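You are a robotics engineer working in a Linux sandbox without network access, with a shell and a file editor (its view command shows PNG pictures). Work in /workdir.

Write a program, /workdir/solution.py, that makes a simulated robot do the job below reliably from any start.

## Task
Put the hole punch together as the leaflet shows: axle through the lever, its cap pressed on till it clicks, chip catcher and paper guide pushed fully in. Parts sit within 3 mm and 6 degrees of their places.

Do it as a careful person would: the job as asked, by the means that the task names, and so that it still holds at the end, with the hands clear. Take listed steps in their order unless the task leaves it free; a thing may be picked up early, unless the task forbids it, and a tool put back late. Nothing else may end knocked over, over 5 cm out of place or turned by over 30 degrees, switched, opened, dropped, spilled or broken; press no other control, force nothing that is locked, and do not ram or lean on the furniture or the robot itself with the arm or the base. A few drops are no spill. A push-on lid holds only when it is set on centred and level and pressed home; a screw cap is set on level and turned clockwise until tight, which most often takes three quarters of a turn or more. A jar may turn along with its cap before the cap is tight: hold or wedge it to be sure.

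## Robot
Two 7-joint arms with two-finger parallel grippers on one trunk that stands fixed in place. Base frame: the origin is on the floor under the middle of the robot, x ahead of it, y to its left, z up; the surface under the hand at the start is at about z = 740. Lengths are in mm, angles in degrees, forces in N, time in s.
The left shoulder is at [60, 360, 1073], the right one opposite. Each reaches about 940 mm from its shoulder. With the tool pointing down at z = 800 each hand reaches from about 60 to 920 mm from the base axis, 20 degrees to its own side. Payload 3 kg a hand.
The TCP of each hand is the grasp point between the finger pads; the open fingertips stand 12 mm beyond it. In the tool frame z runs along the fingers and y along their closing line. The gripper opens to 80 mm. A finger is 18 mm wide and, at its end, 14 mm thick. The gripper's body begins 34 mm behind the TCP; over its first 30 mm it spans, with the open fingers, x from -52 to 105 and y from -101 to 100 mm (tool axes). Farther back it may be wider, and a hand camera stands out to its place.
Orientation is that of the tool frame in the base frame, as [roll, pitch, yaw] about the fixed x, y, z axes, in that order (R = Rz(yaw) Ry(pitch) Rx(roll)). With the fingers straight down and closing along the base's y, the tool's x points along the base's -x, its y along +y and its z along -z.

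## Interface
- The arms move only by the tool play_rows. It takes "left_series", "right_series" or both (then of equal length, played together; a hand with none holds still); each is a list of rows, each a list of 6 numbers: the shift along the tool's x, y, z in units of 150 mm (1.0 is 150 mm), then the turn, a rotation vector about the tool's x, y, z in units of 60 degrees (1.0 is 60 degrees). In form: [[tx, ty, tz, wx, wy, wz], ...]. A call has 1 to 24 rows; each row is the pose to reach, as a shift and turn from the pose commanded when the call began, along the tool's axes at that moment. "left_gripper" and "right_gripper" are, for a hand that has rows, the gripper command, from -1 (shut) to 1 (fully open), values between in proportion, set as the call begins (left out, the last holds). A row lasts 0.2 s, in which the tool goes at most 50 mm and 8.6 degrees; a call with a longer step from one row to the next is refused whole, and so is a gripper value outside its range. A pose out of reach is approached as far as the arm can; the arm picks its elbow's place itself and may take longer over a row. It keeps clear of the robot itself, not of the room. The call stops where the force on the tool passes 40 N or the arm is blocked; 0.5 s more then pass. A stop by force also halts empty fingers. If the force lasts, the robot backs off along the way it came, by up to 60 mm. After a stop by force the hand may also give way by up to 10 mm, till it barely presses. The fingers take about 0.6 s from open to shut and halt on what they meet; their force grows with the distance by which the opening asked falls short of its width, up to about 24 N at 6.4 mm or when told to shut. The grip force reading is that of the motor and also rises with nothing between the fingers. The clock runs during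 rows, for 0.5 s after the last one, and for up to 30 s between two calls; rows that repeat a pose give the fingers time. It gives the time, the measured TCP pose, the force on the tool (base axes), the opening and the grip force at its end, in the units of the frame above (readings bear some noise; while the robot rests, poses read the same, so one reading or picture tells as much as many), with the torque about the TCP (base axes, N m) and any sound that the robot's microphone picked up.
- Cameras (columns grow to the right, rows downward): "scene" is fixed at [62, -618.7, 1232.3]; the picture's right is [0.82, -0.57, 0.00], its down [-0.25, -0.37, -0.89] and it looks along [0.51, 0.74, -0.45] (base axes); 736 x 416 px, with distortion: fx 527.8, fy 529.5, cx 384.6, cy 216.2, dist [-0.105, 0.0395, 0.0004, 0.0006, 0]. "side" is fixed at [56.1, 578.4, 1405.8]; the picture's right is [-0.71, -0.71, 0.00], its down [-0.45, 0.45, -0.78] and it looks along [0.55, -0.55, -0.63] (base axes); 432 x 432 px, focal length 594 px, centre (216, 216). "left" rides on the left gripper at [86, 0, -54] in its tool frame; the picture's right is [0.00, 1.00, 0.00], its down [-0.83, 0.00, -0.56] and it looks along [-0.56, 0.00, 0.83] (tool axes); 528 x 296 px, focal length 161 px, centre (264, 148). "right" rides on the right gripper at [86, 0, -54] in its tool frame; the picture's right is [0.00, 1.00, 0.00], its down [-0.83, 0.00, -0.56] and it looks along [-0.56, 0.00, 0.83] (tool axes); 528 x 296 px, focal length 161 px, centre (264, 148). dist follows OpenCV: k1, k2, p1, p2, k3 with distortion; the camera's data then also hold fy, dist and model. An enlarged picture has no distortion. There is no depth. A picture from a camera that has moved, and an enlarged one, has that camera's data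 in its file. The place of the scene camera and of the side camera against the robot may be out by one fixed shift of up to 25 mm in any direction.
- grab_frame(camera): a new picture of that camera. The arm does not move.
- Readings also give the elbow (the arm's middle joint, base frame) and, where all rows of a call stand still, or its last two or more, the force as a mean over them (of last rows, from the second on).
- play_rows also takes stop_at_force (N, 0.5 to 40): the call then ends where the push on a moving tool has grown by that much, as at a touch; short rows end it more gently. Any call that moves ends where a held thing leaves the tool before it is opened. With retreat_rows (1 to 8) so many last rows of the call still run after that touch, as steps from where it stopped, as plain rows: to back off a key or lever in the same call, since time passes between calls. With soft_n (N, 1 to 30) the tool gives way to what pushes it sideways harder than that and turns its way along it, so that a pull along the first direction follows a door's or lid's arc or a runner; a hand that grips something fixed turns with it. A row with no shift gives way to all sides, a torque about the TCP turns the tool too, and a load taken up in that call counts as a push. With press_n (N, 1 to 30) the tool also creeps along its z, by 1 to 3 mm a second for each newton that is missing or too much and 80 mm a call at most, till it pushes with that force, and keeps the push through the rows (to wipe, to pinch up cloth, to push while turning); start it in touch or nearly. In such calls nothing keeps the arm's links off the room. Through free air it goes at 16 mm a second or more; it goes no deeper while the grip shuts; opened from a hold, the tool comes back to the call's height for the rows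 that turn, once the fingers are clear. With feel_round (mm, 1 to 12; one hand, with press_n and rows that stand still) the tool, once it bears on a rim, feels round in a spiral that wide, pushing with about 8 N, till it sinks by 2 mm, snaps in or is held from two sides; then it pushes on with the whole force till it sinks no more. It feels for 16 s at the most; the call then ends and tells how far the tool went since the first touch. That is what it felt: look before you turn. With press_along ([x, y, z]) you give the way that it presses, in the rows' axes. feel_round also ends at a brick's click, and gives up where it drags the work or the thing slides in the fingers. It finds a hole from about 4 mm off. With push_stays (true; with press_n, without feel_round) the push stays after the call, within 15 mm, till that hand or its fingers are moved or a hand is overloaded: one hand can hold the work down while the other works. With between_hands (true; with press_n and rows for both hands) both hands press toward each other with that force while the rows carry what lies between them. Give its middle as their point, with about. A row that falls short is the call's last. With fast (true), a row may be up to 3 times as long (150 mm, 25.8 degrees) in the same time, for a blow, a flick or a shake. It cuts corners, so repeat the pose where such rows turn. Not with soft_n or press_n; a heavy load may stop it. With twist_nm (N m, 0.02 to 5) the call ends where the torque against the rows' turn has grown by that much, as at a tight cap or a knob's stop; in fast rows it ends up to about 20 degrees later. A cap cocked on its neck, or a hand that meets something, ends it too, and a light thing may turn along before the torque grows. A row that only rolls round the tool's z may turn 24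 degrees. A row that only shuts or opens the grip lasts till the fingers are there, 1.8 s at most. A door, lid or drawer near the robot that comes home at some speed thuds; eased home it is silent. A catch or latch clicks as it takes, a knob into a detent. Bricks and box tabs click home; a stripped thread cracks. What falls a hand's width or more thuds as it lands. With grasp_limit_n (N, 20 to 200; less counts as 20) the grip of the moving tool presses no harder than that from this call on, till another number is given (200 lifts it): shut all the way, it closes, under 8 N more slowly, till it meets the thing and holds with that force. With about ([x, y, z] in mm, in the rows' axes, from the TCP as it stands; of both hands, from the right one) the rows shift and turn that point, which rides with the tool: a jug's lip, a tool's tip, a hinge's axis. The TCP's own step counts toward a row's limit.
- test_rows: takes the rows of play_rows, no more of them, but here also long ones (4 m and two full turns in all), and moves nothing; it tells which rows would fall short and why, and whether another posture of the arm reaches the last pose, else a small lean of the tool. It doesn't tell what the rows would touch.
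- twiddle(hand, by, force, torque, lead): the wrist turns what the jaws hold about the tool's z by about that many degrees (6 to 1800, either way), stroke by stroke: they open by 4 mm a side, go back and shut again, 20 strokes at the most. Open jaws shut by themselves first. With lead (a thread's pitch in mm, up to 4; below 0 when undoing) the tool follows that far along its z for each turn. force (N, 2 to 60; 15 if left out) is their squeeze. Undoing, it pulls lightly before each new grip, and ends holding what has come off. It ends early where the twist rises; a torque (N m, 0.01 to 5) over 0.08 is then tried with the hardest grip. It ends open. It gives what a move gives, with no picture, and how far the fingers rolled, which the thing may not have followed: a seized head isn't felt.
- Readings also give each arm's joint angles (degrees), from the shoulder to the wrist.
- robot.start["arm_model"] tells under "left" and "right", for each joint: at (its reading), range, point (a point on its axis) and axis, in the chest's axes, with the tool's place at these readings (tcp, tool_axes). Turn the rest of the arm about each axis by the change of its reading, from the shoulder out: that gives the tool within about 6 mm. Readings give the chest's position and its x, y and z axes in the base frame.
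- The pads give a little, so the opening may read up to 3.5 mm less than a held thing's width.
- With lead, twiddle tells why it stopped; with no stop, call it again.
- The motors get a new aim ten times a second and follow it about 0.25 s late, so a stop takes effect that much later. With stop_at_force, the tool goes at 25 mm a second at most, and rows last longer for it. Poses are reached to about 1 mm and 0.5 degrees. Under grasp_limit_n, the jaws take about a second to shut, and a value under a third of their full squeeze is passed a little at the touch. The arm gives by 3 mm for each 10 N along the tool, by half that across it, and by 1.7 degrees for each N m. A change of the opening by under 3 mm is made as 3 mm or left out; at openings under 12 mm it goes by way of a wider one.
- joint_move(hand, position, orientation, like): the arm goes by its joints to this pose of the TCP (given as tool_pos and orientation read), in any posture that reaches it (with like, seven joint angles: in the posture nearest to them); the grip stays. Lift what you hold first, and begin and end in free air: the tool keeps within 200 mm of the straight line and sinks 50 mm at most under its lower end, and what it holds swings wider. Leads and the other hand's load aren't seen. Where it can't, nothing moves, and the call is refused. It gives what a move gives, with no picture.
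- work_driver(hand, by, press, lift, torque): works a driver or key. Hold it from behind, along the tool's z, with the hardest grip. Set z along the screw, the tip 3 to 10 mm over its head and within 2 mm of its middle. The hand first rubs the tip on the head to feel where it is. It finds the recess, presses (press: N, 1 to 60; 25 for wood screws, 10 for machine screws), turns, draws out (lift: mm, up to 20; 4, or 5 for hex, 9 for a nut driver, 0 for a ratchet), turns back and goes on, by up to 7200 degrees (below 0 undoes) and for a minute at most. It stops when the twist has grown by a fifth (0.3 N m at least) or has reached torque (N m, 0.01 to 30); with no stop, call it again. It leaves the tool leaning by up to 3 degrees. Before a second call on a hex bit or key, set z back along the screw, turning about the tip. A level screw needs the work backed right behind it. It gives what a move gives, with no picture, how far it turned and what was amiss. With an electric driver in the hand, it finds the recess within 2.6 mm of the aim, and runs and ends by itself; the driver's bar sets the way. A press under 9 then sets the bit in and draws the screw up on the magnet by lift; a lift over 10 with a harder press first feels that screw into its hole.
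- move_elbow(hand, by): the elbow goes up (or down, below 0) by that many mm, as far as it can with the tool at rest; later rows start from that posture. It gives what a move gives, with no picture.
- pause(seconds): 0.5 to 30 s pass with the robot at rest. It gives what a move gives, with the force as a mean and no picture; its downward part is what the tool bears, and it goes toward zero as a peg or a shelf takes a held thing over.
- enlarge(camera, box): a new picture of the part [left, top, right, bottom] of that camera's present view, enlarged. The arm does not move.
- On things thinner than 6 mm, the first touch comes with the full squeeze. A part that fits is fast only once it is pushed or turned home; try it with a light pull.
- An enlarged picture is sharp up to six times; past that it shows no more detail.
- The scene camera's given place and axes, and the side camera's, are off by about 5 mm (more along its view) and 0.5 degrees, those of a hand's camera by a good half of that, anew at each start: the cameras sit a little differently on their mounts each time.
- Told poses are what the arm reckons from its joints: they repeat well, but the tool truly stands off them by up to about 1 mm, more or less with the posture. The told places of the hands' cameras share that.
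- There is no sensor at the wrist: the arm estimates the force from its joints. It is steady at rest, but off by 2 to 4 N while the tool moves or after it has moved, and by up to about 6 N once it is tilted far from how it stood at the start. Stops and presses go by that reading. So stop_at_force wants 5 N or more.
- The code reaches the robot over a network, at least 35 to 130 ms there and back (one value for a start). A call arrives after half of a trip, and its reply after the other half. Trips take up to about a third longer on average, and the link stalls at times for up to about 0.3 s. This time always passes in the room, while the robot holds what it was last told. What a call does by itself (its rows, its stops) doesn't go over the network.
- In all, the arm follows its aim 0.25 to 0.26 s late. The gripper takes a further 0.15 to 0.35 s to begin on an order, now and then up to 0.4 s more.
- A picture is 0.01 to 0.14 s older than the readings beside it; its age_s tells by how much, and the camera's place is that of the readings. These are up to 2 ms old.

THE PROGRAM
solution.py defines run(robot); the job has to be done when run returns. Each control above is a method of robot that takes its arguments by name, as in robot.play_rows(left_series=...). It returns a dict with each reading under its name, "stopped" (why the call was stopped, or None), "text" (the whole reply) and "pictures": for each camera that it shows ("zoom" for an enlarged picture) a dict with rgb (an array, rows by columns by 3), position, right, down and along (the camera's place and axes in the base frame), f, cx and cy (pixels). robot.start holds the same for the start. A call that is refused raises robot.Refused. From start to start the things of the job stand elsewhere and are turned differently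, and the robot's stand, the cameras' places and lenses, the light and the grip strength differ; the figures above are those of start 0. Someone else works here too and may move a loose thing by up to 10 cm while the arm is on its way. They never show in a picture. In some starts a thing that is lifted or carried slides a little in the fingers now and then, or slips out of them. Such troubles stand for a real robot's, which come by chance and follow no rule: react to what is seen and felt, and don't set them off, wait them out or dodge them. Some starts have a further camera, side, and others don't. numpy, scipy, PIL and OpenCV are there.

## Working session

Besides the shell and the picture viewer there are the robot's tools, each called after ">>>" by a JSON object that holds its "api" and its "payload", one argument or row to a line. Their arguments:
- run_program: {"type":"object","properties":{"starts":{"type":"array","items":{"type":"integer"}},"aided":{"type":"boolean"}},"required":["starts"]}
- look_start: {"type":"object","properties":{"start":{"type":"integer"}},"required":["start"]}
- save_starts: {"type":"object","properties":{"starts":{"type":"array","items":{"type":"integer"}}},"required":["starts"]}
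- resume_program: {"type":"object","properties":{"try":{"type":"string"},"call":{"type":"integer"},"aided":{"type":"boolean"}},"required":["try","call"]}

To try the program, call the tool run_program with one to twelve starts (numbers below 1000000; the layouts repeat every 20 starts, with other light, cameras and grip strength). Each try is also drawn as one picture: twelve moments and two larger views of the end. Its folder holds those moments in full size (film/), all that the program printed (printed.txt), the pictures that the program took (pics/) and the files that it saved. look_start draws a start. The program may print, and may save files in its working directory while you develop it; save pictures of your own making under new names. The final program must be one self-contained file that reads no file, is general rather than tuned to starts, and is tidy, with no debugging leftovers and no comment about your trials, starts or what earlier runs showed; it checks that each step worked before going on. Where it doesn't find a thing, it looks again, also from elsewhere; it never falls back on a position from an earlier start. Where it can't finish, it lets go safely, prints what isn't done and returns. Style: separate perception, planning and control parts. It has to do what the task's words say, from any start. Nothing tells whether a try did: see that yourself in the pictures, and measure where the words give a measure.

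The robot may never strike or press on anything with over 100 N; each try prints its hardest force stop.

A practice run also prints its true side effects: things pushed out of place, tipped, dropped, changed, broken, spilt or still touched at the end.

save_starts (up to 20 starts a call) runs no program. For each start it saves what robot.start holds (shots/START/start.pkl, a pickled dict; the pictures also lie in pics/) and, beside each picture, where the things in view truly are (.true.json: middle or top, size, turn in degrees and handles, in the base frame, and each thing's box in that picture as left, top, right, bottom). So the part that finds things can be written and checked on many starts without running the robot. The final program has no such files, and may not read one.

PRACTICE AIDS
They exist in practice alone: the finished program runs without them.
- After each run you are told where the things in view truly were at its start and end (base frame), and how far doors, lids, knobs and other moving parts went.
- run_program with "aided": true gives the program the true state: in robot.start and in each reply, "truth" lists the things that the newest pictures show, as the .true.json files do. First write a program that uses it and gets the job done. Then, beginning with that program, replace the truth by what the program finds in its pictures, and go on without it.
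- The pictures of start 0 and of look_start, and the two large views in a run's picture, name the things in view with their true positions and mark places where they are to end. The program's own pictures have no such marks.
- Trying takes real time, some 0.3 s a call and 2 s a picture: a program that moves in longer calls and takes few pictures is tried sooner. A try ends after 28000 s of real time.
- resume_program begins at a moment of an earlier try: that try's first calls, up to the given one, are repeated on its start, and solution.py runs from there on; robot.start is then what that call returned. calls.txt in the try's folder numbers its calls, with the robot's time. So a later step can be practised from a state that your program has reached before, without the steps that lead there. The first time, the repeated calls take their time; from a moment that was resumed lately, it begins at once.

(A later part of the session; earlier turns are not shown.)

```bash
cd /workdir/dev; cat src/50_cell.py src/40_arm.py
```

```text
# ======================================================================================================================
# Control: both arms at the table
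# ======================================================================================================================

def cube(centres, half):
    """The corners of a box round each of the points."""
    return (np.reshape(centres, (-1, 1, 3)) + half * np.array(list(itertools.product((-1, 1), repeat=3)))).reshape(-1, 3)


class Cell:
    """The two arms and what is known of the table; moves among the things and looks at them."""

    def __init__(self, robot):
        self.arms = left, right = Arm(robot, "left"), Arm(robot, "right")
        left.other, right.other = right, left
        self.scene = Scene()

    def travel(self, arm, target, terrain=None, tolerance=3):
        """Takes a hand to a pose, over whatever is in the way; failing that, from a fresh start at its home."""
        terrain = terrain or Terrain(self.scene)
        arm.withdraw()
        for attempt in range(2):
            if attempt:
                self.park(arm, terrain)
            poses = plan_route(arm, terrain, target)
            if poses:
                self.follow(arm, poses)
                if max(gap(arm.tool, target)) < tolerance:
                    return
        raise Setback("the arm does not get there")

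    @staticmethod
    def follow(arm, poses, **options):
        arm.station = object()
        stopped = arm.play(poses + poses[-1:] * 2, **options)
        if stopped:
            raise Setback(f"a move was stopped: {stopped}")
        arm.raise_elbow()

    def park(self, arm, terrain=None, yielding=False):
        """Takes a hand home; the other one makes way first if it must and is free to."""
        arm.withdraw()
        for attempt in range(4):
            if gap(arm.tool, arm.home)[0] < 10:
                break
            terrain, other = terrain or Terrain(self.scene), arm.other
            poses = plan_route(arm, terrain, arm.home)
            if poses is None and not (yielding or other.load or other.way_out is not None):
                self.park(other, terrain, True)
                poses = plan_route(arm, terrain, arm.home)
            if poses and attempt < 2:
                self.follow(arm, poses)
            else:
                poses = attempt < 2 and plan_route(arm, terrain, arm.home, 5)
                if not poses:
                    arm.shift(max(950 - arm.tool[2, 3], 0) * Z, stop_at_force=12)
                self.follow(arm, poses or joint_route(arm, arm.parked, arm.home), stop_at_force=12)
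        if gap(arm.tool, arm.home)[0] > 100:
            raise Setback("the arm does not get home")
        if np.abs(arm.angles - arm.parked).max() > 40:
            arm.straighten()

    def nearer_arm(self, point):
        """The arm on the point's side, with the other one out of its way."""
        arm = self.arms[0 if point[1] > 0.6 * self.scene.board[1, 3] else 1]
        self.park(arm.other)
        return arm

    def picture(self, arm, points):
        return arm.view(arm.enlargement(*arm.framing(points)), self.scene.solids())

    def viewpoints(self, arm, terrain, focus, subjects, distance, eyes=()):
        """Tool poses from which a camera sees the subjects well, at the distance or farther off; the best first."""
        other = arm.other
        _, joints, _ = other.kinematics.forward(other.angles[None])
        forearm = Shape()
        forearm.round(joints[0, 3], joints[0, 4], 65, edges=False)
        blockers = self.scene.solids() + other.solids() + [(SHAPES["camera"], other.tool), (forearm.finish(), np.eye(4))]
        tools = plan_views(arm, terrain, focus, subjects, blockers, eyes, distance + np.array([0, 55, 120]))
        if not len(tools):
            raise Setback("there is no place to look from")
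        return tools

    def face(self, arm, terrain, tools):
        """Takes a hand near enough to the first of the viewpoints that it can get to."""
        arm.withdraw()
        for tool in tools[:6]:
            poses = plan_route(arm, terrain, tool)
            if poses:
                self.follow(arm, poses)
                distance, angle = gap(arm.tool, tool)
                if distance < 40 and angle < 20:
                    return
                self.park(arm, terrain)
        self.travel(arm, tools[0], terrain, 40)

    def tour(self, arm, focus, subjects, distance, eyes=()):
        """Stops at two viewpoints on different sides of the subjects, the better one last."""
        terrain = Terrain(self.scene)
        best = self.viewpoints(arm, terrain, focus, subjects, distance, eyes)
        second = self.viewpoints(arm, terrain, focus, subjects, distance, [*eyes, apply(best[0], MOUNT[:3, 3])])
        for tools in (second, best):
            self.face(arm, terrain, tools)
            yield

    def two_views(self, arm, focus, subjects, zone, distance, eyes=()):
        return [self.picture(arm, zone) for _ in self.tour(arm, focus, subjects, distance, eyes)][::-1]

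    def get_bearings(self):
        """Calibrates the cameras and finds the frame roughly."""
        for arm in self.arms:
            arm.shift(max(1100 - arm.tool[2, 3], 0) * Z)
            self.follow(arm, between(arm.tool, hand_pose((560, arm.side * 260, 1130), 0, -21)))
            arm.calibrate()
        for x in (560, 400, 700):
            for arm in self.arms:
                self.follow(arm, between(arm.tool, hand_pose((x, arm.side * 260, 1130), 0, -21)))
            spot = blue_spot([arm.wide_view() for arm in self.arms], TABLE_HEIGHT + BOARD_THICKNESS)
            if spot is not None:
                return spot
        raise Setback("the frame is not to be seen")

    def survey(self):
        """Finds the frame and all loose parts from above, and the first time also what stands about them."""
        scene, first = self.scene, self.scene.board is None
        centre = self.get_bearings() - 50 * X if first else scene.board[:3, 3] - 20 * X
        for arm in sorted(self.arms, key=lambda arm: arm.side * (arm.tool[1, 3] - centre[1])):
            target = hand_pose(centre + (0, arm.side * 170, 380), 0, -21)
            if first:
                self.follow(arm, between(arm.tool, target))
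            else:
                self.travel(arm, target, tolerance=20)
            arm.jaws(80)
        wides = [arm.wide_view() for arm in self.arms]
        views = [arm.view(arm.mosaic((37, 100, 163))) for arm in self.arms]
        frame = find_frame(scene, views, blue_spot(wides, centre[2]))
        if frame is None:
            raise Setback("the frame is not to be seen")
        if first:
            scene.board = find_board(views, frame)
            scene.leaflet, scene.clutter = find_leaflet(scene, wides), find_clutter(scene, wides)
        scene.move_frame(frame)
        find_parts(scene, views)

    def search_at(self, spot, kind):
        """Looks for a kind of part round a spot, from close by."""
        arm, terrain = self.nearer_arm(spot), Terrain(self.scene)
        try:
            self.face(arm, terrain, self.viewpoints(arm, terrain, spot, [(SHAPES["patch"], pose(spot), np.inf)], 250))
        except Setback:
            return
        view = arm.view(arm.mosaic((94, 157)), self.scene.solids())
        add_parts(self.scene, kind, [top_view(self.scene, view, spot - 150, spot + 150, spot[2] + 6)], 0.25)

    def inspect(self, thing):
        """Looks at a loose part from two sides; tells whether it is there, and corrects its pose."""
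        zone = cube(apply(thing.pose, thing.shape.corners), 10)
        subjects = [(thing.shape, thing.pose, np.inf)]
        views = self.two_views(self.nearer_arm(thing.middle), thing.middle, subjects, zone, 155 + thing.shape.extent)
        found = recognise(self.scene, thing, views)
        thing.pose, thing.share = self.scene.snap(thing.kind, found.pose), found.share
        return found.share > (0.16 if thing.kind == "cap" else 0.25) and self.scene.has_room_for(thing)

    def confirm(self, kind):
        """A loose part of this kind that a close look bears out, if there is one."""
        for thing in self.scene.loose(kind):
            if self.inspect(thing):
                return thing
            self.scene.dismiss(thing)
        return None


# ======================================================================================================================
# Control: one arm
# ======================================================================================================================

ROWS = 24


class Setback(Exception):
    """Something did not go as planned."""


class Arm:
    """An arm with its gripper and camera; `load` is the body that it holds, `way_out` the pose by which it leaves."""

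    def __init__(self, robot, hand):
        self.robot, self.hand = robot, hand
        self.side = 1 if hand == "left" else -1
        self.kinematics = Kinematics(robot.start, hand)
        self.home = hand_pose((430, self.side * 440, 1100), -self.side * 25, -15)
        self.parked = self.kinematics.postures(self.home[None])[0][0]
        self.mount, self.station = MOUNT, object()
        self.load = self.way_out = self.other = None
        self.read(robot.start)

    def read(self, reply):
        rotation = Rotation.from_euler("xyz", reply[self.hand + "_orientation"], degrees=True).as_matrix()
        self.tool = pose(reply[self.hand + "_tool_pos"], rotation)
        self.angles = np.array(reply[self.hand + "_joint angles"], float)
        self.opening = reply[self.hand + "_gripper_width"]
        self.force = np.array(reply[self.hand + "_force"], float)

    def call(self, control, **arguments):
        """Runs one of the robot's controls; returns why it was stopped, if it was."""
        try:
            self.reply = control(**arguments)
        except self.robot.Refused as refusal:
            raise Setback(f"a move was refused: {refusal}") from refusal
        for arm in (self, self.other):
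            arm.read(self.reply)
        return self.reply["stopped"]

    def series(self, poses):
        return {self.hand + "_series": [(as_six(inverse(self.tool) @ p) / np.repeat([150, 60], 3)).tolist() for p in poses]}

    def play(self, poses, **options):
        """Moves through poses, as far as the arm keeps up with them; returns why it was stopped, if it was."""
        for first in range(0, len(poses), ROWS):
            distance, angle = gap(self.tool, poses[first])
            if distance > 49.5 or angle > 8.5:
                break
            stopped = self.call(self.robot.play_rows, **self.series(poses[first:first + ROWS]), **options)
            if stopped:
                return stopped
        return None

    def press(self, shift, other_shift, force):
        """Moves both hands at once, until one of them pushes with the force; tells whether there was a click."""
        shares = np.arange(1, ROWS + 1) / ROWS
        self.call(self.robot.play_rows, stop_at_force=force, **self.series([shifted(self.tool, s * shift) for s in shares]),
                  **self.other.series([shifted(self.other.tool, s * other_shift) for s in shares]))
        return self.clicked()

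    def clicked(self):
        return any(sound in str(self.reply.get("heard")) for sound in ("snap", "click"))

    def line(self, target, step=30.0, **options):
        return self.play(between(self.tool, target, step, step / 4) + [target], **options)

    def shift(self, offset, step=30.0, **options):
        return self.line(shifted(self.tool, offset), step, **options)

    def reach(self, target, step=10.0, **options):
        """Moves straight to a pose nearby and takes up what is left of the way."""
        stopped = self.line(target, step, **options)
        for _ in range(2):
            distance, angle = gap(self.tool, target)
            if not stopped and distance + 2 * angle > 0.6:
                stopped = self.line(target, step, **options)
        return stopped

    def withdraw(self):
        """Backs out of a tight place, if it is in one."""
        way_out, self.way_out = self.way_out, None
        if way_out is not None:
            self.line(way_out, 8)

    def raise_elbow(self):
        """Brings the elbow back up if it has swung far to one side."""
        for _ in range(3):
            if 45 < abs(self.angles[2]) < 135 and abs(self.angles[1]) > 20:
                self.call(self.robot.move_elbow, hand=self.hand, by=300)

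    def straighten(self):
        """At home, takes up the usual posture again."""
        angles = Rotation.from_matrix(self.home[:3, :3]).as_euler("xyz", degrees=True)
        self.call(self.robot.joint_move, hand=self.hand, position=self.home[:3, 3].tolist(),
                  orientation=angles.tolist(), like=self.parked.tolist())

    def jaws(self, opening):
        self.play([self.tool] * 3, **{self.hand + "_gripper": float(np.clip(opening / 40 - 1, -1, 1))})

    def balls(self):
        return self.kinematics.balls(self.angles, self.load)

    def solids(self):
        """The hand's shapes and poses, with its load."""
        opening = round(self.opening)
        return [(fingers_shape(opening), self.tool), (SHAPES["palm"], self.tool)] + (
            [(self.load.shape, self.tool @ self.load.pose)] if self.load else [])

    def enlargement(self, centre, zoom):
        half = np.round(WIDE_SIZE / zoom / 2)
        centre = np.round(np.clip(centre, half, WIDE_SIZE - half))
        box = [int(v) for v in np.r_[centre - half, centre + half]]
        return self.robot.enlarge(camera=self.hand, box=box)["pictures"]["zoom"]

    def mosaic(self, rows):
        """One sharp picture from a pair of enlargements at each of these rows of the camera's view."""
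        return stitch([self.enlargement((column, row), 4) for row in rows for column in (204, 324)])

    def framing(self, points):
        """The middle and the zoom of the largest enlargement that shows these points."""
        local = apply(inverse(self.tool @ self.mount), points)
        pixels = np.clip(WIDE_SIZE / 2 + WIDE_FOCAL * local[:, :2] / np.maximum(local[:, 2:], 20), 0, WIDE_SIZE)
        zoom = np.min(WIDE_SIZE / (np.ptp(pixels, axis=0) + 4))
        return (pixels.min(axis=0) + pixels.max(axis=0)) / 2, np.clip(zoom, 1.2, 6)

    def view(self, picture, blockers=()):
        tools = {arm.hand: arm.tool for arm in (self, self.other)}
        blockers = list(blockers) + self.solids() + self.other.solids() + [(SHAPES["camera"], self.other.tool)]
        return View(picture, self.tool @ self.mount, tools, self.station, blockers)

    def wide_view(self):
        return self.view(self.robot.grab_frame(camera=self.hand)["pictures"][self.hand])

    def calibrate(self):
        """Finds the camera's true pose on the tool from pictures of the fingers."""
        shots = []
        for opening, zoom in ((14, 4.0), (80, 2.3)):
            self.jaws(opening)
            self.play([self.tool] * 3)
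            shots.append((View(self.enlargement((264, 218), zoom), np.eye(4)), self.opening))
        self.mount = fit_mount(shots)
```

```bash
cd /workdir/dev; ./tf 023_start120 | grep -n "Setback\|setback\|pick\|insert\|secure\|line_up" | head -60; ls ../runs/023_start120* | tr '\n' ' ' | cut -c1-2500; cat dbg.py
```

```text
c084_spring.pkl c136_spring.pkl c192_pin.pkl c272_pin.pkl c354_lever.pkl c481_lever.pkl c668_lever.pkl c865_lever.pkl calls.txt d045_inspect_spring.jpg d049_spring.jpg d062_spring20.jpg d062_spring8.jpg d070_spring0.jpg d070_spring20.jpg d075_spring0.jpg d075_spring20.jpg d084_spring.jpg d092_inspect_spring.jpg d097_spring.jpg d110_spring20.jpg d110_spring8.jpg d118_spring0.jpg d118_spring20.jpg d126_spring0.jpg d126_spring20.jpg d136_spring.jpg d142_inspect_pin.jpg d145_pin.jpg d159_pin20.jpg d159_pin8.jpg d167_pin0.jpg d167_pin20.jpg d175_pin0.jpg d175_pin20.jpg d183_pin0.jpg d183_pin20.jpg d192_pin.jpg d198_inspect_pin.jpg d201_pin.jpg d218_inspect_pin.jpg d225_pin.jpg d239_pin20.jpg d239_pin8.jpg d247_pin0.jpg d247_pin20.jpg d255_pin0.jpg d255_pin20.jpg d262_pin0.jpg d262_pin20.jpg d272_pin.jpg d279_inspect_lever.jpg d282_lever.jpg d298_lever20.jpg d298_lever8.jpg d305_lever0.jpg d305_lever20.jpg d326_lever0.jpg d326_lever20.jpg d345_lever0.jpg d345_lever20.jpg d354_lever.jpg d361_inspect_axle.jpg d365_axle.jpg d382_axle20.jpg d382_axle8.jpg d391_axle0.jpg d391_axle20.jpg d400_axle0.jpg d400_axle20.jpg d411_axle20.jpg d411_axle8.jpg d418_axle0.jpg d418_axle20.jpg d427_axle0.jpg d427_axle20.jpg d438_axle20.jpg d438_axle8.jpg d444_axle0.jpg d444_axle20.jpg d481_lever.jpg d487_inspect_axle.jpg d512_axle.jpg d565_inspect_axle.jpg d610_inspect_axle.jpg d668_lever.jpg d674_inspect_axle.jpg d700_axle.jpg d754_inspect_axle.jpg d801_inspect_axle.jpg d839_inspect_axle.jpg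 d865_lever.jpg d890_inspect_axle.jpg d897_axle.jpg d950_inspect_axle.jpg film film.png p045_plan.pkl p092_plan.pkl p142_plan.pkl p198_plan.pkl p218_plan.pkl p279_plan.pkl p361_plan.pkl pics printed.txt solution.py trace.txt v038_survey.pkl v045_inspect.pkl v062_measure.pkl v070_measure.pkl v075_measure.pkl v084_examine.pkl v092_inspect.pkl v1001_search.pkl v1007_search.pkl v1012_search.pkl v1017_search.pkl v1022_search.pkl v110_measure.pkl v118_measure.pkl v126_measure.pkl v136_examine.pkl v142_inspect.pkl v159_measure.pkl v167_measure.pkl v175_measure.pkl v183_measure.pkl v192_examine.pkl v198_inspect.pkl v218_inspect.pkl v239_measure.pkl v247_measure.pkl v255_measure.pkl v262_measure.pkl v272_examine.pkl v279_inspect.pkl v298_measure.pkl v305_measure.pkl v326_measure.pkl v345_measure.pkl v354_examine.pkl v361_inspect.pkl v382_measure.pkl v391_measure.pkl v400_measure.pkl v411_measure.pkl v418_measure.pkl v427_measure.pkl v438_measure.pkl v444_measure.pkl v474_survey.pkl v481_examine.pkl v487_

# ---- development tracing
import time, pickle, traceback, os
np.set_printoptions(precision=2, suppress=True, linewidth=200)
_T0 = time.time(); _N = [0]; _LOG = []
_F = open('trace.txt', 'w')
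def _say(*a): print('[%d|%.0f]' % (_N[0], time.time() - _T0), *a, flush=True, file=_F)
def _desc(T):
    l, y = lean_and_yaw(T); z = T[:3, 2]
    return '%s lean%.0f@%.0f yaw%.0f' % (np.round(T[:3, 3]).astype(int), np.linalg.norm(l), np.degrees(np.arctan2(z[1], z[0])), y)
def _wrap(cls, name, after=None, before=None):
    f = getattr(cls, name) if cls else globals()[name]
    def g(*a, **k):
        b = before(*a, **k) if before else None
        r = f(*a, **k)
        if after: after(r, b, *a, **k)
        return r
    if cls: setattr(cls, name, g)
    else: globals()[name] = g
def _draw(views, bodies, name):
    ims = []
    for v in views:
        im = np.clip(v.rgb[:, :, ::-1] * min(2.0, 120 / v.rgb.mean()), 0, 255).astype(np.uint8).copy()
        for b in bodies:
            s = Sighting(v, b.shape, b.carrier(v) @ b.pose, 0.3)
            for p, o, w in zip(s.pixels, s.offsets, s.strengths):
                cv2.circle(im, (int(p[0] * 8), int(p[1] * 8)), 7, (0, 255, 0) if abs(o) < 1.3 and w > 0.1 else (255, 0, 255), -1, cv2.LINE_AA, 3)
        ims.append(cv2.resize(im, (528, 296))[::-1, ::-1])
    cols = min(3, len(ims)); ims += [0 * ims[0]] * (-len(ims) % cols)
    cv2.imwrite('d%03d_%s.jpg' % (_N[0], name), np.vstack([np.hstack(ims[i:i + cols]) for i in range(0, len(ims), cols)]), [1, 90])
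_KIND = {id(s): k for k, s in SHAPES.items()}
def _pack(v):
    return dict(rgb=np.clip(v.rgb, 0, 255).astype(np.uint8), f=v.focal, cx=v.centre[0] + .5, cy=v.centre[1] + .5, camera=v.camera, tools=v.tools, station=id(v.station),
                blockers=[(_KIND.get(id(s)) or 2 * np.abs(s.corners[:, 1]).min(), p) for s, p in v.blockers])
_KEEP = []
def _keep(kind, views, **k):
    _KEEP.extend(v.station for v in views)
    pickle.dump(dict(views=[_pack(v) for v in views], **k), open('v%03d_%s.pkl' % (_N[0], kind), 'wb'))
def _scene(sc): return (sc.frame, sc.board, sc.leaflet, sc.clutter, [(t.kind, t.pose, t.seat is not None) for t in sc.things])
def _gap(arm):
    a, r = arm.kinematics.balls(arm.angles); b, q = arm.other.kinematics.balls(arm.other.angles)
    return round((np.linalg.norm(a[0][:, None] - b[0], axis=2) - r[:, None] - q).min())
def _post(arm): return 'q%s d%s gap %s' % (np.round(arm.angles).astype(int), np.round(arm.angles - arm.kinematics.postures(arm.tool[None])[0][0]).astype(int)[[2, 4, 6]], _gap(arm))
def _call(r, b, arm, control, **k):
    _N[0] += 1
    snd = [l for l in arm.reply['text'].split('\n') if 'heard' in l.lower() or 'short' in l.lower() or 'reach' in l.lower()]
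    r = r and r[:18]
    if r or snd or 'stop_at_force' in k and k['stop_at_force'] > 10 :
        _say('  call', arm.hand, {a: v for a, v in k.items() if 'series' not in a}, 'stopped:', r, snd, arm.tool[:3, 3], 'F', arm.force, 'Fo', arm.other.force, 'w', arm.opening)
    odd = [l for l in arm.reply['text'].split('\n') if l and not l.startswith(('stops so far', 'left_', 'right_', 't:', 'chest', 'left joints', 'right joints')) and l not in snd]
    if odd and not r: _say('   text', str(odd)[:200])
    if any('reach' in l for l in snd): _say('   angles', arm.angles, arm.other.angles, 'gap', _gap(arm))
_wrap(Arm, 'call', _call)
def _count(*a, **k): _N[0] += 1
_wrap(Arm, 'enlargement', _count); _wrap(Arm, 'wide_view', _count)
_wrap(Arm, 'calibrate', lambda r, b, a: _say('mount', a.hand, as_six(inverse(MOUNT) @ a.mount)))
_wrap(Arm, 'reach', lambda r, b, a, t, *x, **k: max(gap(a.tool, t)) > 0.6 and _say('  reach left', as_six(inverse(t) @ a.tool), 'F', a.force))
_wrap(Arm, 'jaws', lambda r, b, a, o: o == 0 and _say('  shut', a.hand, a.opening, a.reply[a.hand + '_finger_force']))
_wrap(Cell, 'survey', lambda r, b, c: _say('survey', as_six(c.scene.frame), ' '.join('%s%s %.2f' % (t.kind, np.round(t.middle).astype(int), t.share) for t in c.scene.things if t.seat is None)))
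_LAST = {}
_wrap(None, 'refine', lambda r, b, v, bodies, *a, **k: _LAST.update(views=r, bodies=bodies, raw=v))
def _inspect(r, b, c, t):
    _say('inspect', t.kind, r, t.middle, 'axis', t.pose[:3, 0], 'share %.2f' % t.share)
    _draw(_LAST['raw'], [Body(t.shape, t.pose, None)], 'inspect_' + t.kind); _keep('inspect', _LAST['raw'], part=t.kind, before=b, after=t.pose, scene=_scene(c.scene))
_wrap(Cell, 'inspect', _inspect, lambda c, t: t.pose)
def _plan(p, b, sc, arms, t, seats):
    pickle.dump((_scene(sc), t.kind, t.pose), open('p%03d_plan.pkl' % _N[0], 'wb'))
    _say('plan', t.kind, p and '%s %.1f %s -> %s g%s %s' % (p.arm.hand, p.cost, _desc(p.origin @ p.grasp), 'PINCH w%.1f' % p.width if p.goal is None else _desc(p.goal @ p.grasp), p.grasp[:3, 3], 'short %.0f' % p.short if p.seat else 'STAGING'))
_wrap(None, 'plan_transfer', _plan)
def _share(r, b, body, views):
    k = _KIND[id(body.shape)]
    _say('  share', k, '%.2f %.0f' % (r[0] / r[1], r[0]), as_six(body.pose) if not body.hand else 'in hand %s' % np.r_[body.pose[:3, 3], body.pose[:3, 0]])
    if k != 'frame': _draw(views, _LAST['bodies'], k + ('%d' % round(10 * body.spreads[0]) if body.hand else ''))
_wrap(Body, 'support', _share)
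def _premeasure(c, arm, views, again=False):
    _keep('measure', views, last=_pack(c.last_sight), frame=c.frame.pose, watcher=c.watcher, again=again, load=arm.load.pose, part=_KIND[id(arm.load.shape)], hand=arm.hand, trusted=id(arm.station), scene=_scene(c.scene))
    return c.frame.pose, arm.load.pose
_wrap(Assembly, 'measure', lambda r, b, c, arm, views, **k: _say('measure dframe', as_six(inverse(b[0]) @ c.frame.pose), 'dload', as_six(arm.load.pose @ inverse(b[1])), 'part', (inverse(c.frame.pose) @ arm.tool @ arm.load.pose)[:3, [3, 0]].T.ravel()), _premeasure)
_wrap(Cell, 'two_views', lambda r, b, c, *a: _LAST.update(two=r))
_examine0 = Assembly.examine
def _examine(c, t, *a):
    seat, sc, p = t.seat, _scene(c.scene), t.pose
    try: _examine0(c, t, *a)
    finally:
        _say('examine', t.kind, 'short %.1f share %.2f' % (t.short, t.share), as_six(inverse(c.frame.pose @ seat.pose) @ t.pose))
        _keep('examine', _LAST['two'], part=t.kind, before=p, after=t.pose, frame=c.frame.pose, scene=sc, seat=seat.pose)
Assembly.examine = _examine
def _searched(r, b, c, spot, kind):
    _say('search_at', spot, [(t.middle, round(t.share, 2), round(t.evidence)) for t in c.scene.loose(kind)])
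_wrap(Cell, 'search_at', _searched)
SETBACKS = 4
_wrap(Cell, 'face', lambda r, b, c, arm, *a, **k: _say('  face', arm.hand, _desc(arm.tool), _post(arm)))
_wrap(Assembly, 'touch', lambda r, b, c, arm, *a, **k: _say('  touch', arm.hand, _desc(arm.tool), arm.force, _post(arm)))
_wrap(Body, 'has_slid', lambda r, b, *a: _say('  slid', r))
Cell.follow = staticmethod((lambda f: lambda arm, poses, **k: (f(arm, poses, **k), max(gap(arm.tool, poses[-1])) > 2.5 and _say('  MISS', arm.hand, as_six(inverse(poses[-1]) @ arm.tool), arm.force, _post(arm)))[0])(Cell.follow))
_wrap(Assembly, 'line_up', lambda r, b, c: r or _say('  NOT IN'))
_wrap(Arm, 'raise_elbow', lambda r, b, arm: b is not arm.angles and _say('  elbow', arm.hand, b.round(), _post(arm)), lambda arm: arm.angles)
_wrap(Arm, 'straighten', None, lambda arm: _say('  straighten', arm.hand, _post(arm)))
_wrap(None, 'plan_route', lambda r, b, arm, te, t, *a: r is None and _say('  NOROUTE', arm.hand, _desc(arm.tool), '->', _desc(t), _post(arm)))
_wrap(None, 'add_parts', None, lambda sc, kind, tops, *a: (a or kind == 'lever') and _keep('search' if a else 'survey', [t.view for t in tops], part=kind, scene=_scene(sc), level=tops[0].level, low=tops[0].points[0, 0]))
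_wrap(Setback, '__init__', lambda r, b, e, *a: _say('SETBACK', *a))
def _checkpoint(r, b, c, t):
    pickle.dump(dict(scene=_scene(c.scene), mounts=[a.mount for a in c.arms], start=_LAST['start']), open('c%03d_%s.pkl' % (_N[0], t.kind), 'wb'))
_wrap(Assembly, 'secure', _checkpoint)
def _restore(r, b, c, robot):
    _LAST['start'] = {k: robot.start[k] for k in ('arm_model', 'chest position', 'chest axes')}
    if '_CHECK' in globals():
        sc = c.scene; sc.frame, sc.board, sc.leaflet, sc.clutter, th = _CHECK['scene']
        for k, p, s in th:
            x = Thing(k, p); sc.things.append(x)
            if s: x.seat = min(SEATS[k], key=lambda q: np.linalg.norm((sc.frame @ q.pose)[:3, 3] - p[:3, 3]))
        for a, m in zip(c.arms, _CHECK['mounts']): a.mount = m
        _N[0] = _CHECK['call']
        if _CHECK.get('quick'):
            w = c.work
            def work():
                c.work = w
                for _ in range(3 * len(c.missing())):
                    if c.missing(): c.fit(c.missing()[0])
                c.clear_hands()
            c.work = work
_wrap(Assembly, '__init__', _restore)
_run = run
def run(robot):
    _say('cwd', os.getcwd(), robot.start['left_tool_pos'])
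    if '_setup' in globals(): _setup(robot)
    if '_CHECK' in globals(): robot.start.update(_CHECK['start'])
    try: _run(robot)
    except Exception: _say(traceback.format_exc()[-900:])
```

```bash
cd /workdir/dev; ./tf 023_start120 354 520; python3 show.py 023_start120 382 391 400 >/dev/null; cat show.py
```

```text
[355|852] MISS left [-0.99 1.26 -2.13 -0.07 0.2 -0.1] [-1.1 -0.4 -0.3] q[-5 -23 -3 136 -9 80 -30] d[-5 -2 1] gap 564
[361|868] plan axle right 1.2 [706 -214 767] lean0@90 yaw90 -> [688 -39 829] lean0@90 yaw90 g[146.2 0. 2.] short 0
[370|884] shut right 17.2 30.5
[382|917] measure dframe [-0.45 1.29 -0.02 0.14 -0.14 0.12] dload [0.57 0.03 -1.8 -0.01 0.68 -0.63] part [54.93 -80.31 79.5 0.01 -1. 0.01]
[391|930] measure dframe [-0.1 -0.25 0.04 0.01 0.03 0.17] dload [-2.67 -0.17 1.17 0.07 0.4 -0.07] part [56.97 -63.22 77.22 -0. -1. 0.01]
[400|944] measure dframe [-0.37 -0.09 0.11 -0. 0.03 -0.04] dload [4.64 -0.03 -2.54 -0. 2.08 0.05] part [57.18 -49.89 76.1 0. -1. 0.03]
[400|944] NOT IN
[411|980] measure dframe [0.07 -0.44 0.18 0.16 -0.15 -0.09] dload [-1.66 0.09 0.85 0.01 -1.8 0.21] part [57.04 -75.94 83.28 0. -1. -0.03]
[418|990] measure dframe [-0.17 0.37 0.01 0.01 0.03 0.01] dload [-2.55 -0.04 -4.53 -0.05 5.13 -0.11] part [56.64 -64.2 70.43 0. -1. 0.09]
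[427|1012] measure dframe [4.05 4.21 0.56 0.01 0.02 2.96] dload [1.85 -0.22 5.7 0.01 -8.3 -0.25] part [49.29 -55.01 93.27 -0.05 -0.99 -0.14]
[427|1012] NOT IN
[438|1047] measure dframe [-0.22 2.34 -0.4 0.17 -0. 1.34] dload [-0.63 0.04 -0.8 0.01 8.53 0.03] part [56.15 -82.71 58.6 -0.03 -0.99 0.15]
[444|1056] measure dframe [-0.4 -0.35 0.35 -0.01 0.02 0.02] dload [-4.83 -0.73 -6.43 -0.77 -2.15 -0.36] part [57.08 -61.62 91.27 0.01 -1. -0.04]
[448|1063] call right {'stop_at_force': 8} stopped: stopped in row 6 ( [] [705.4 -157.4 819.1] F [1.2 0.3 -0.2] Fo [-1.9 1.2 0.5] w 17.0
[448|1063] NOT IN
[448|1063] SETBACK the axle does not go in
[452|1081] call right {'stop_at_force': 6} stopped: stopped in row 6 ( [] [437. 104.5 752.1] F [0.2 0.6 0.2] Fo [-0.5 -0.4 0.2] w 17.0
[474|1125] survey [635.46 44.32 747.76 0. 0. 5.14] catcher[424 -195 757] 0.46 guide[475 296 762] 0.51 axle[396 110 749] 0.28 cap[579 -217 761] 0.37
[505|1212] survey [635.43 44.26 747.76 0. 0. 5.12] catcher[424 -195 758] 0.46 guide[476 296 762] 0.52 cap[580 -219 762] 0.51
[512|1240] SETBACK the axle is not on its seat
[517|1249] search_at [663.03 -47.86 747.76] []
import sys,glob,cv2,numpy as np
run=sorted(glob.glob('/workdir/runs/'+sys.argv[1]+'*'))[-1]
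fs=[f for p in sys.argv[2:] for f in sorted(glob.glob(run+'/d'+p+'*.jpg'))]
tiles=[]
for f in fs:
    im=cv2.imread(f)
    for y in range(0,im.shape[0],296):
        for x in range(0,im.shape[1],528):
            t=im[y:y+296,x:x+528].copy()
            if t.mean()>2:
                cv2.putText(t,f.split('/')[-1][:-4],(3,14),0,0.5,(0,255,255),1);tiles.append(t)
cols=3 if len(tiles)>4 else 2
tiles+=[0*tiles[0]]*(-len(tiles)%cols)
cv2.imwrite('/tmp/m.png',np.vstack([np.hstack(tiles[i:i+cols]) for i in range(0,len(tiles),cols)]));print(len(tiles))
```

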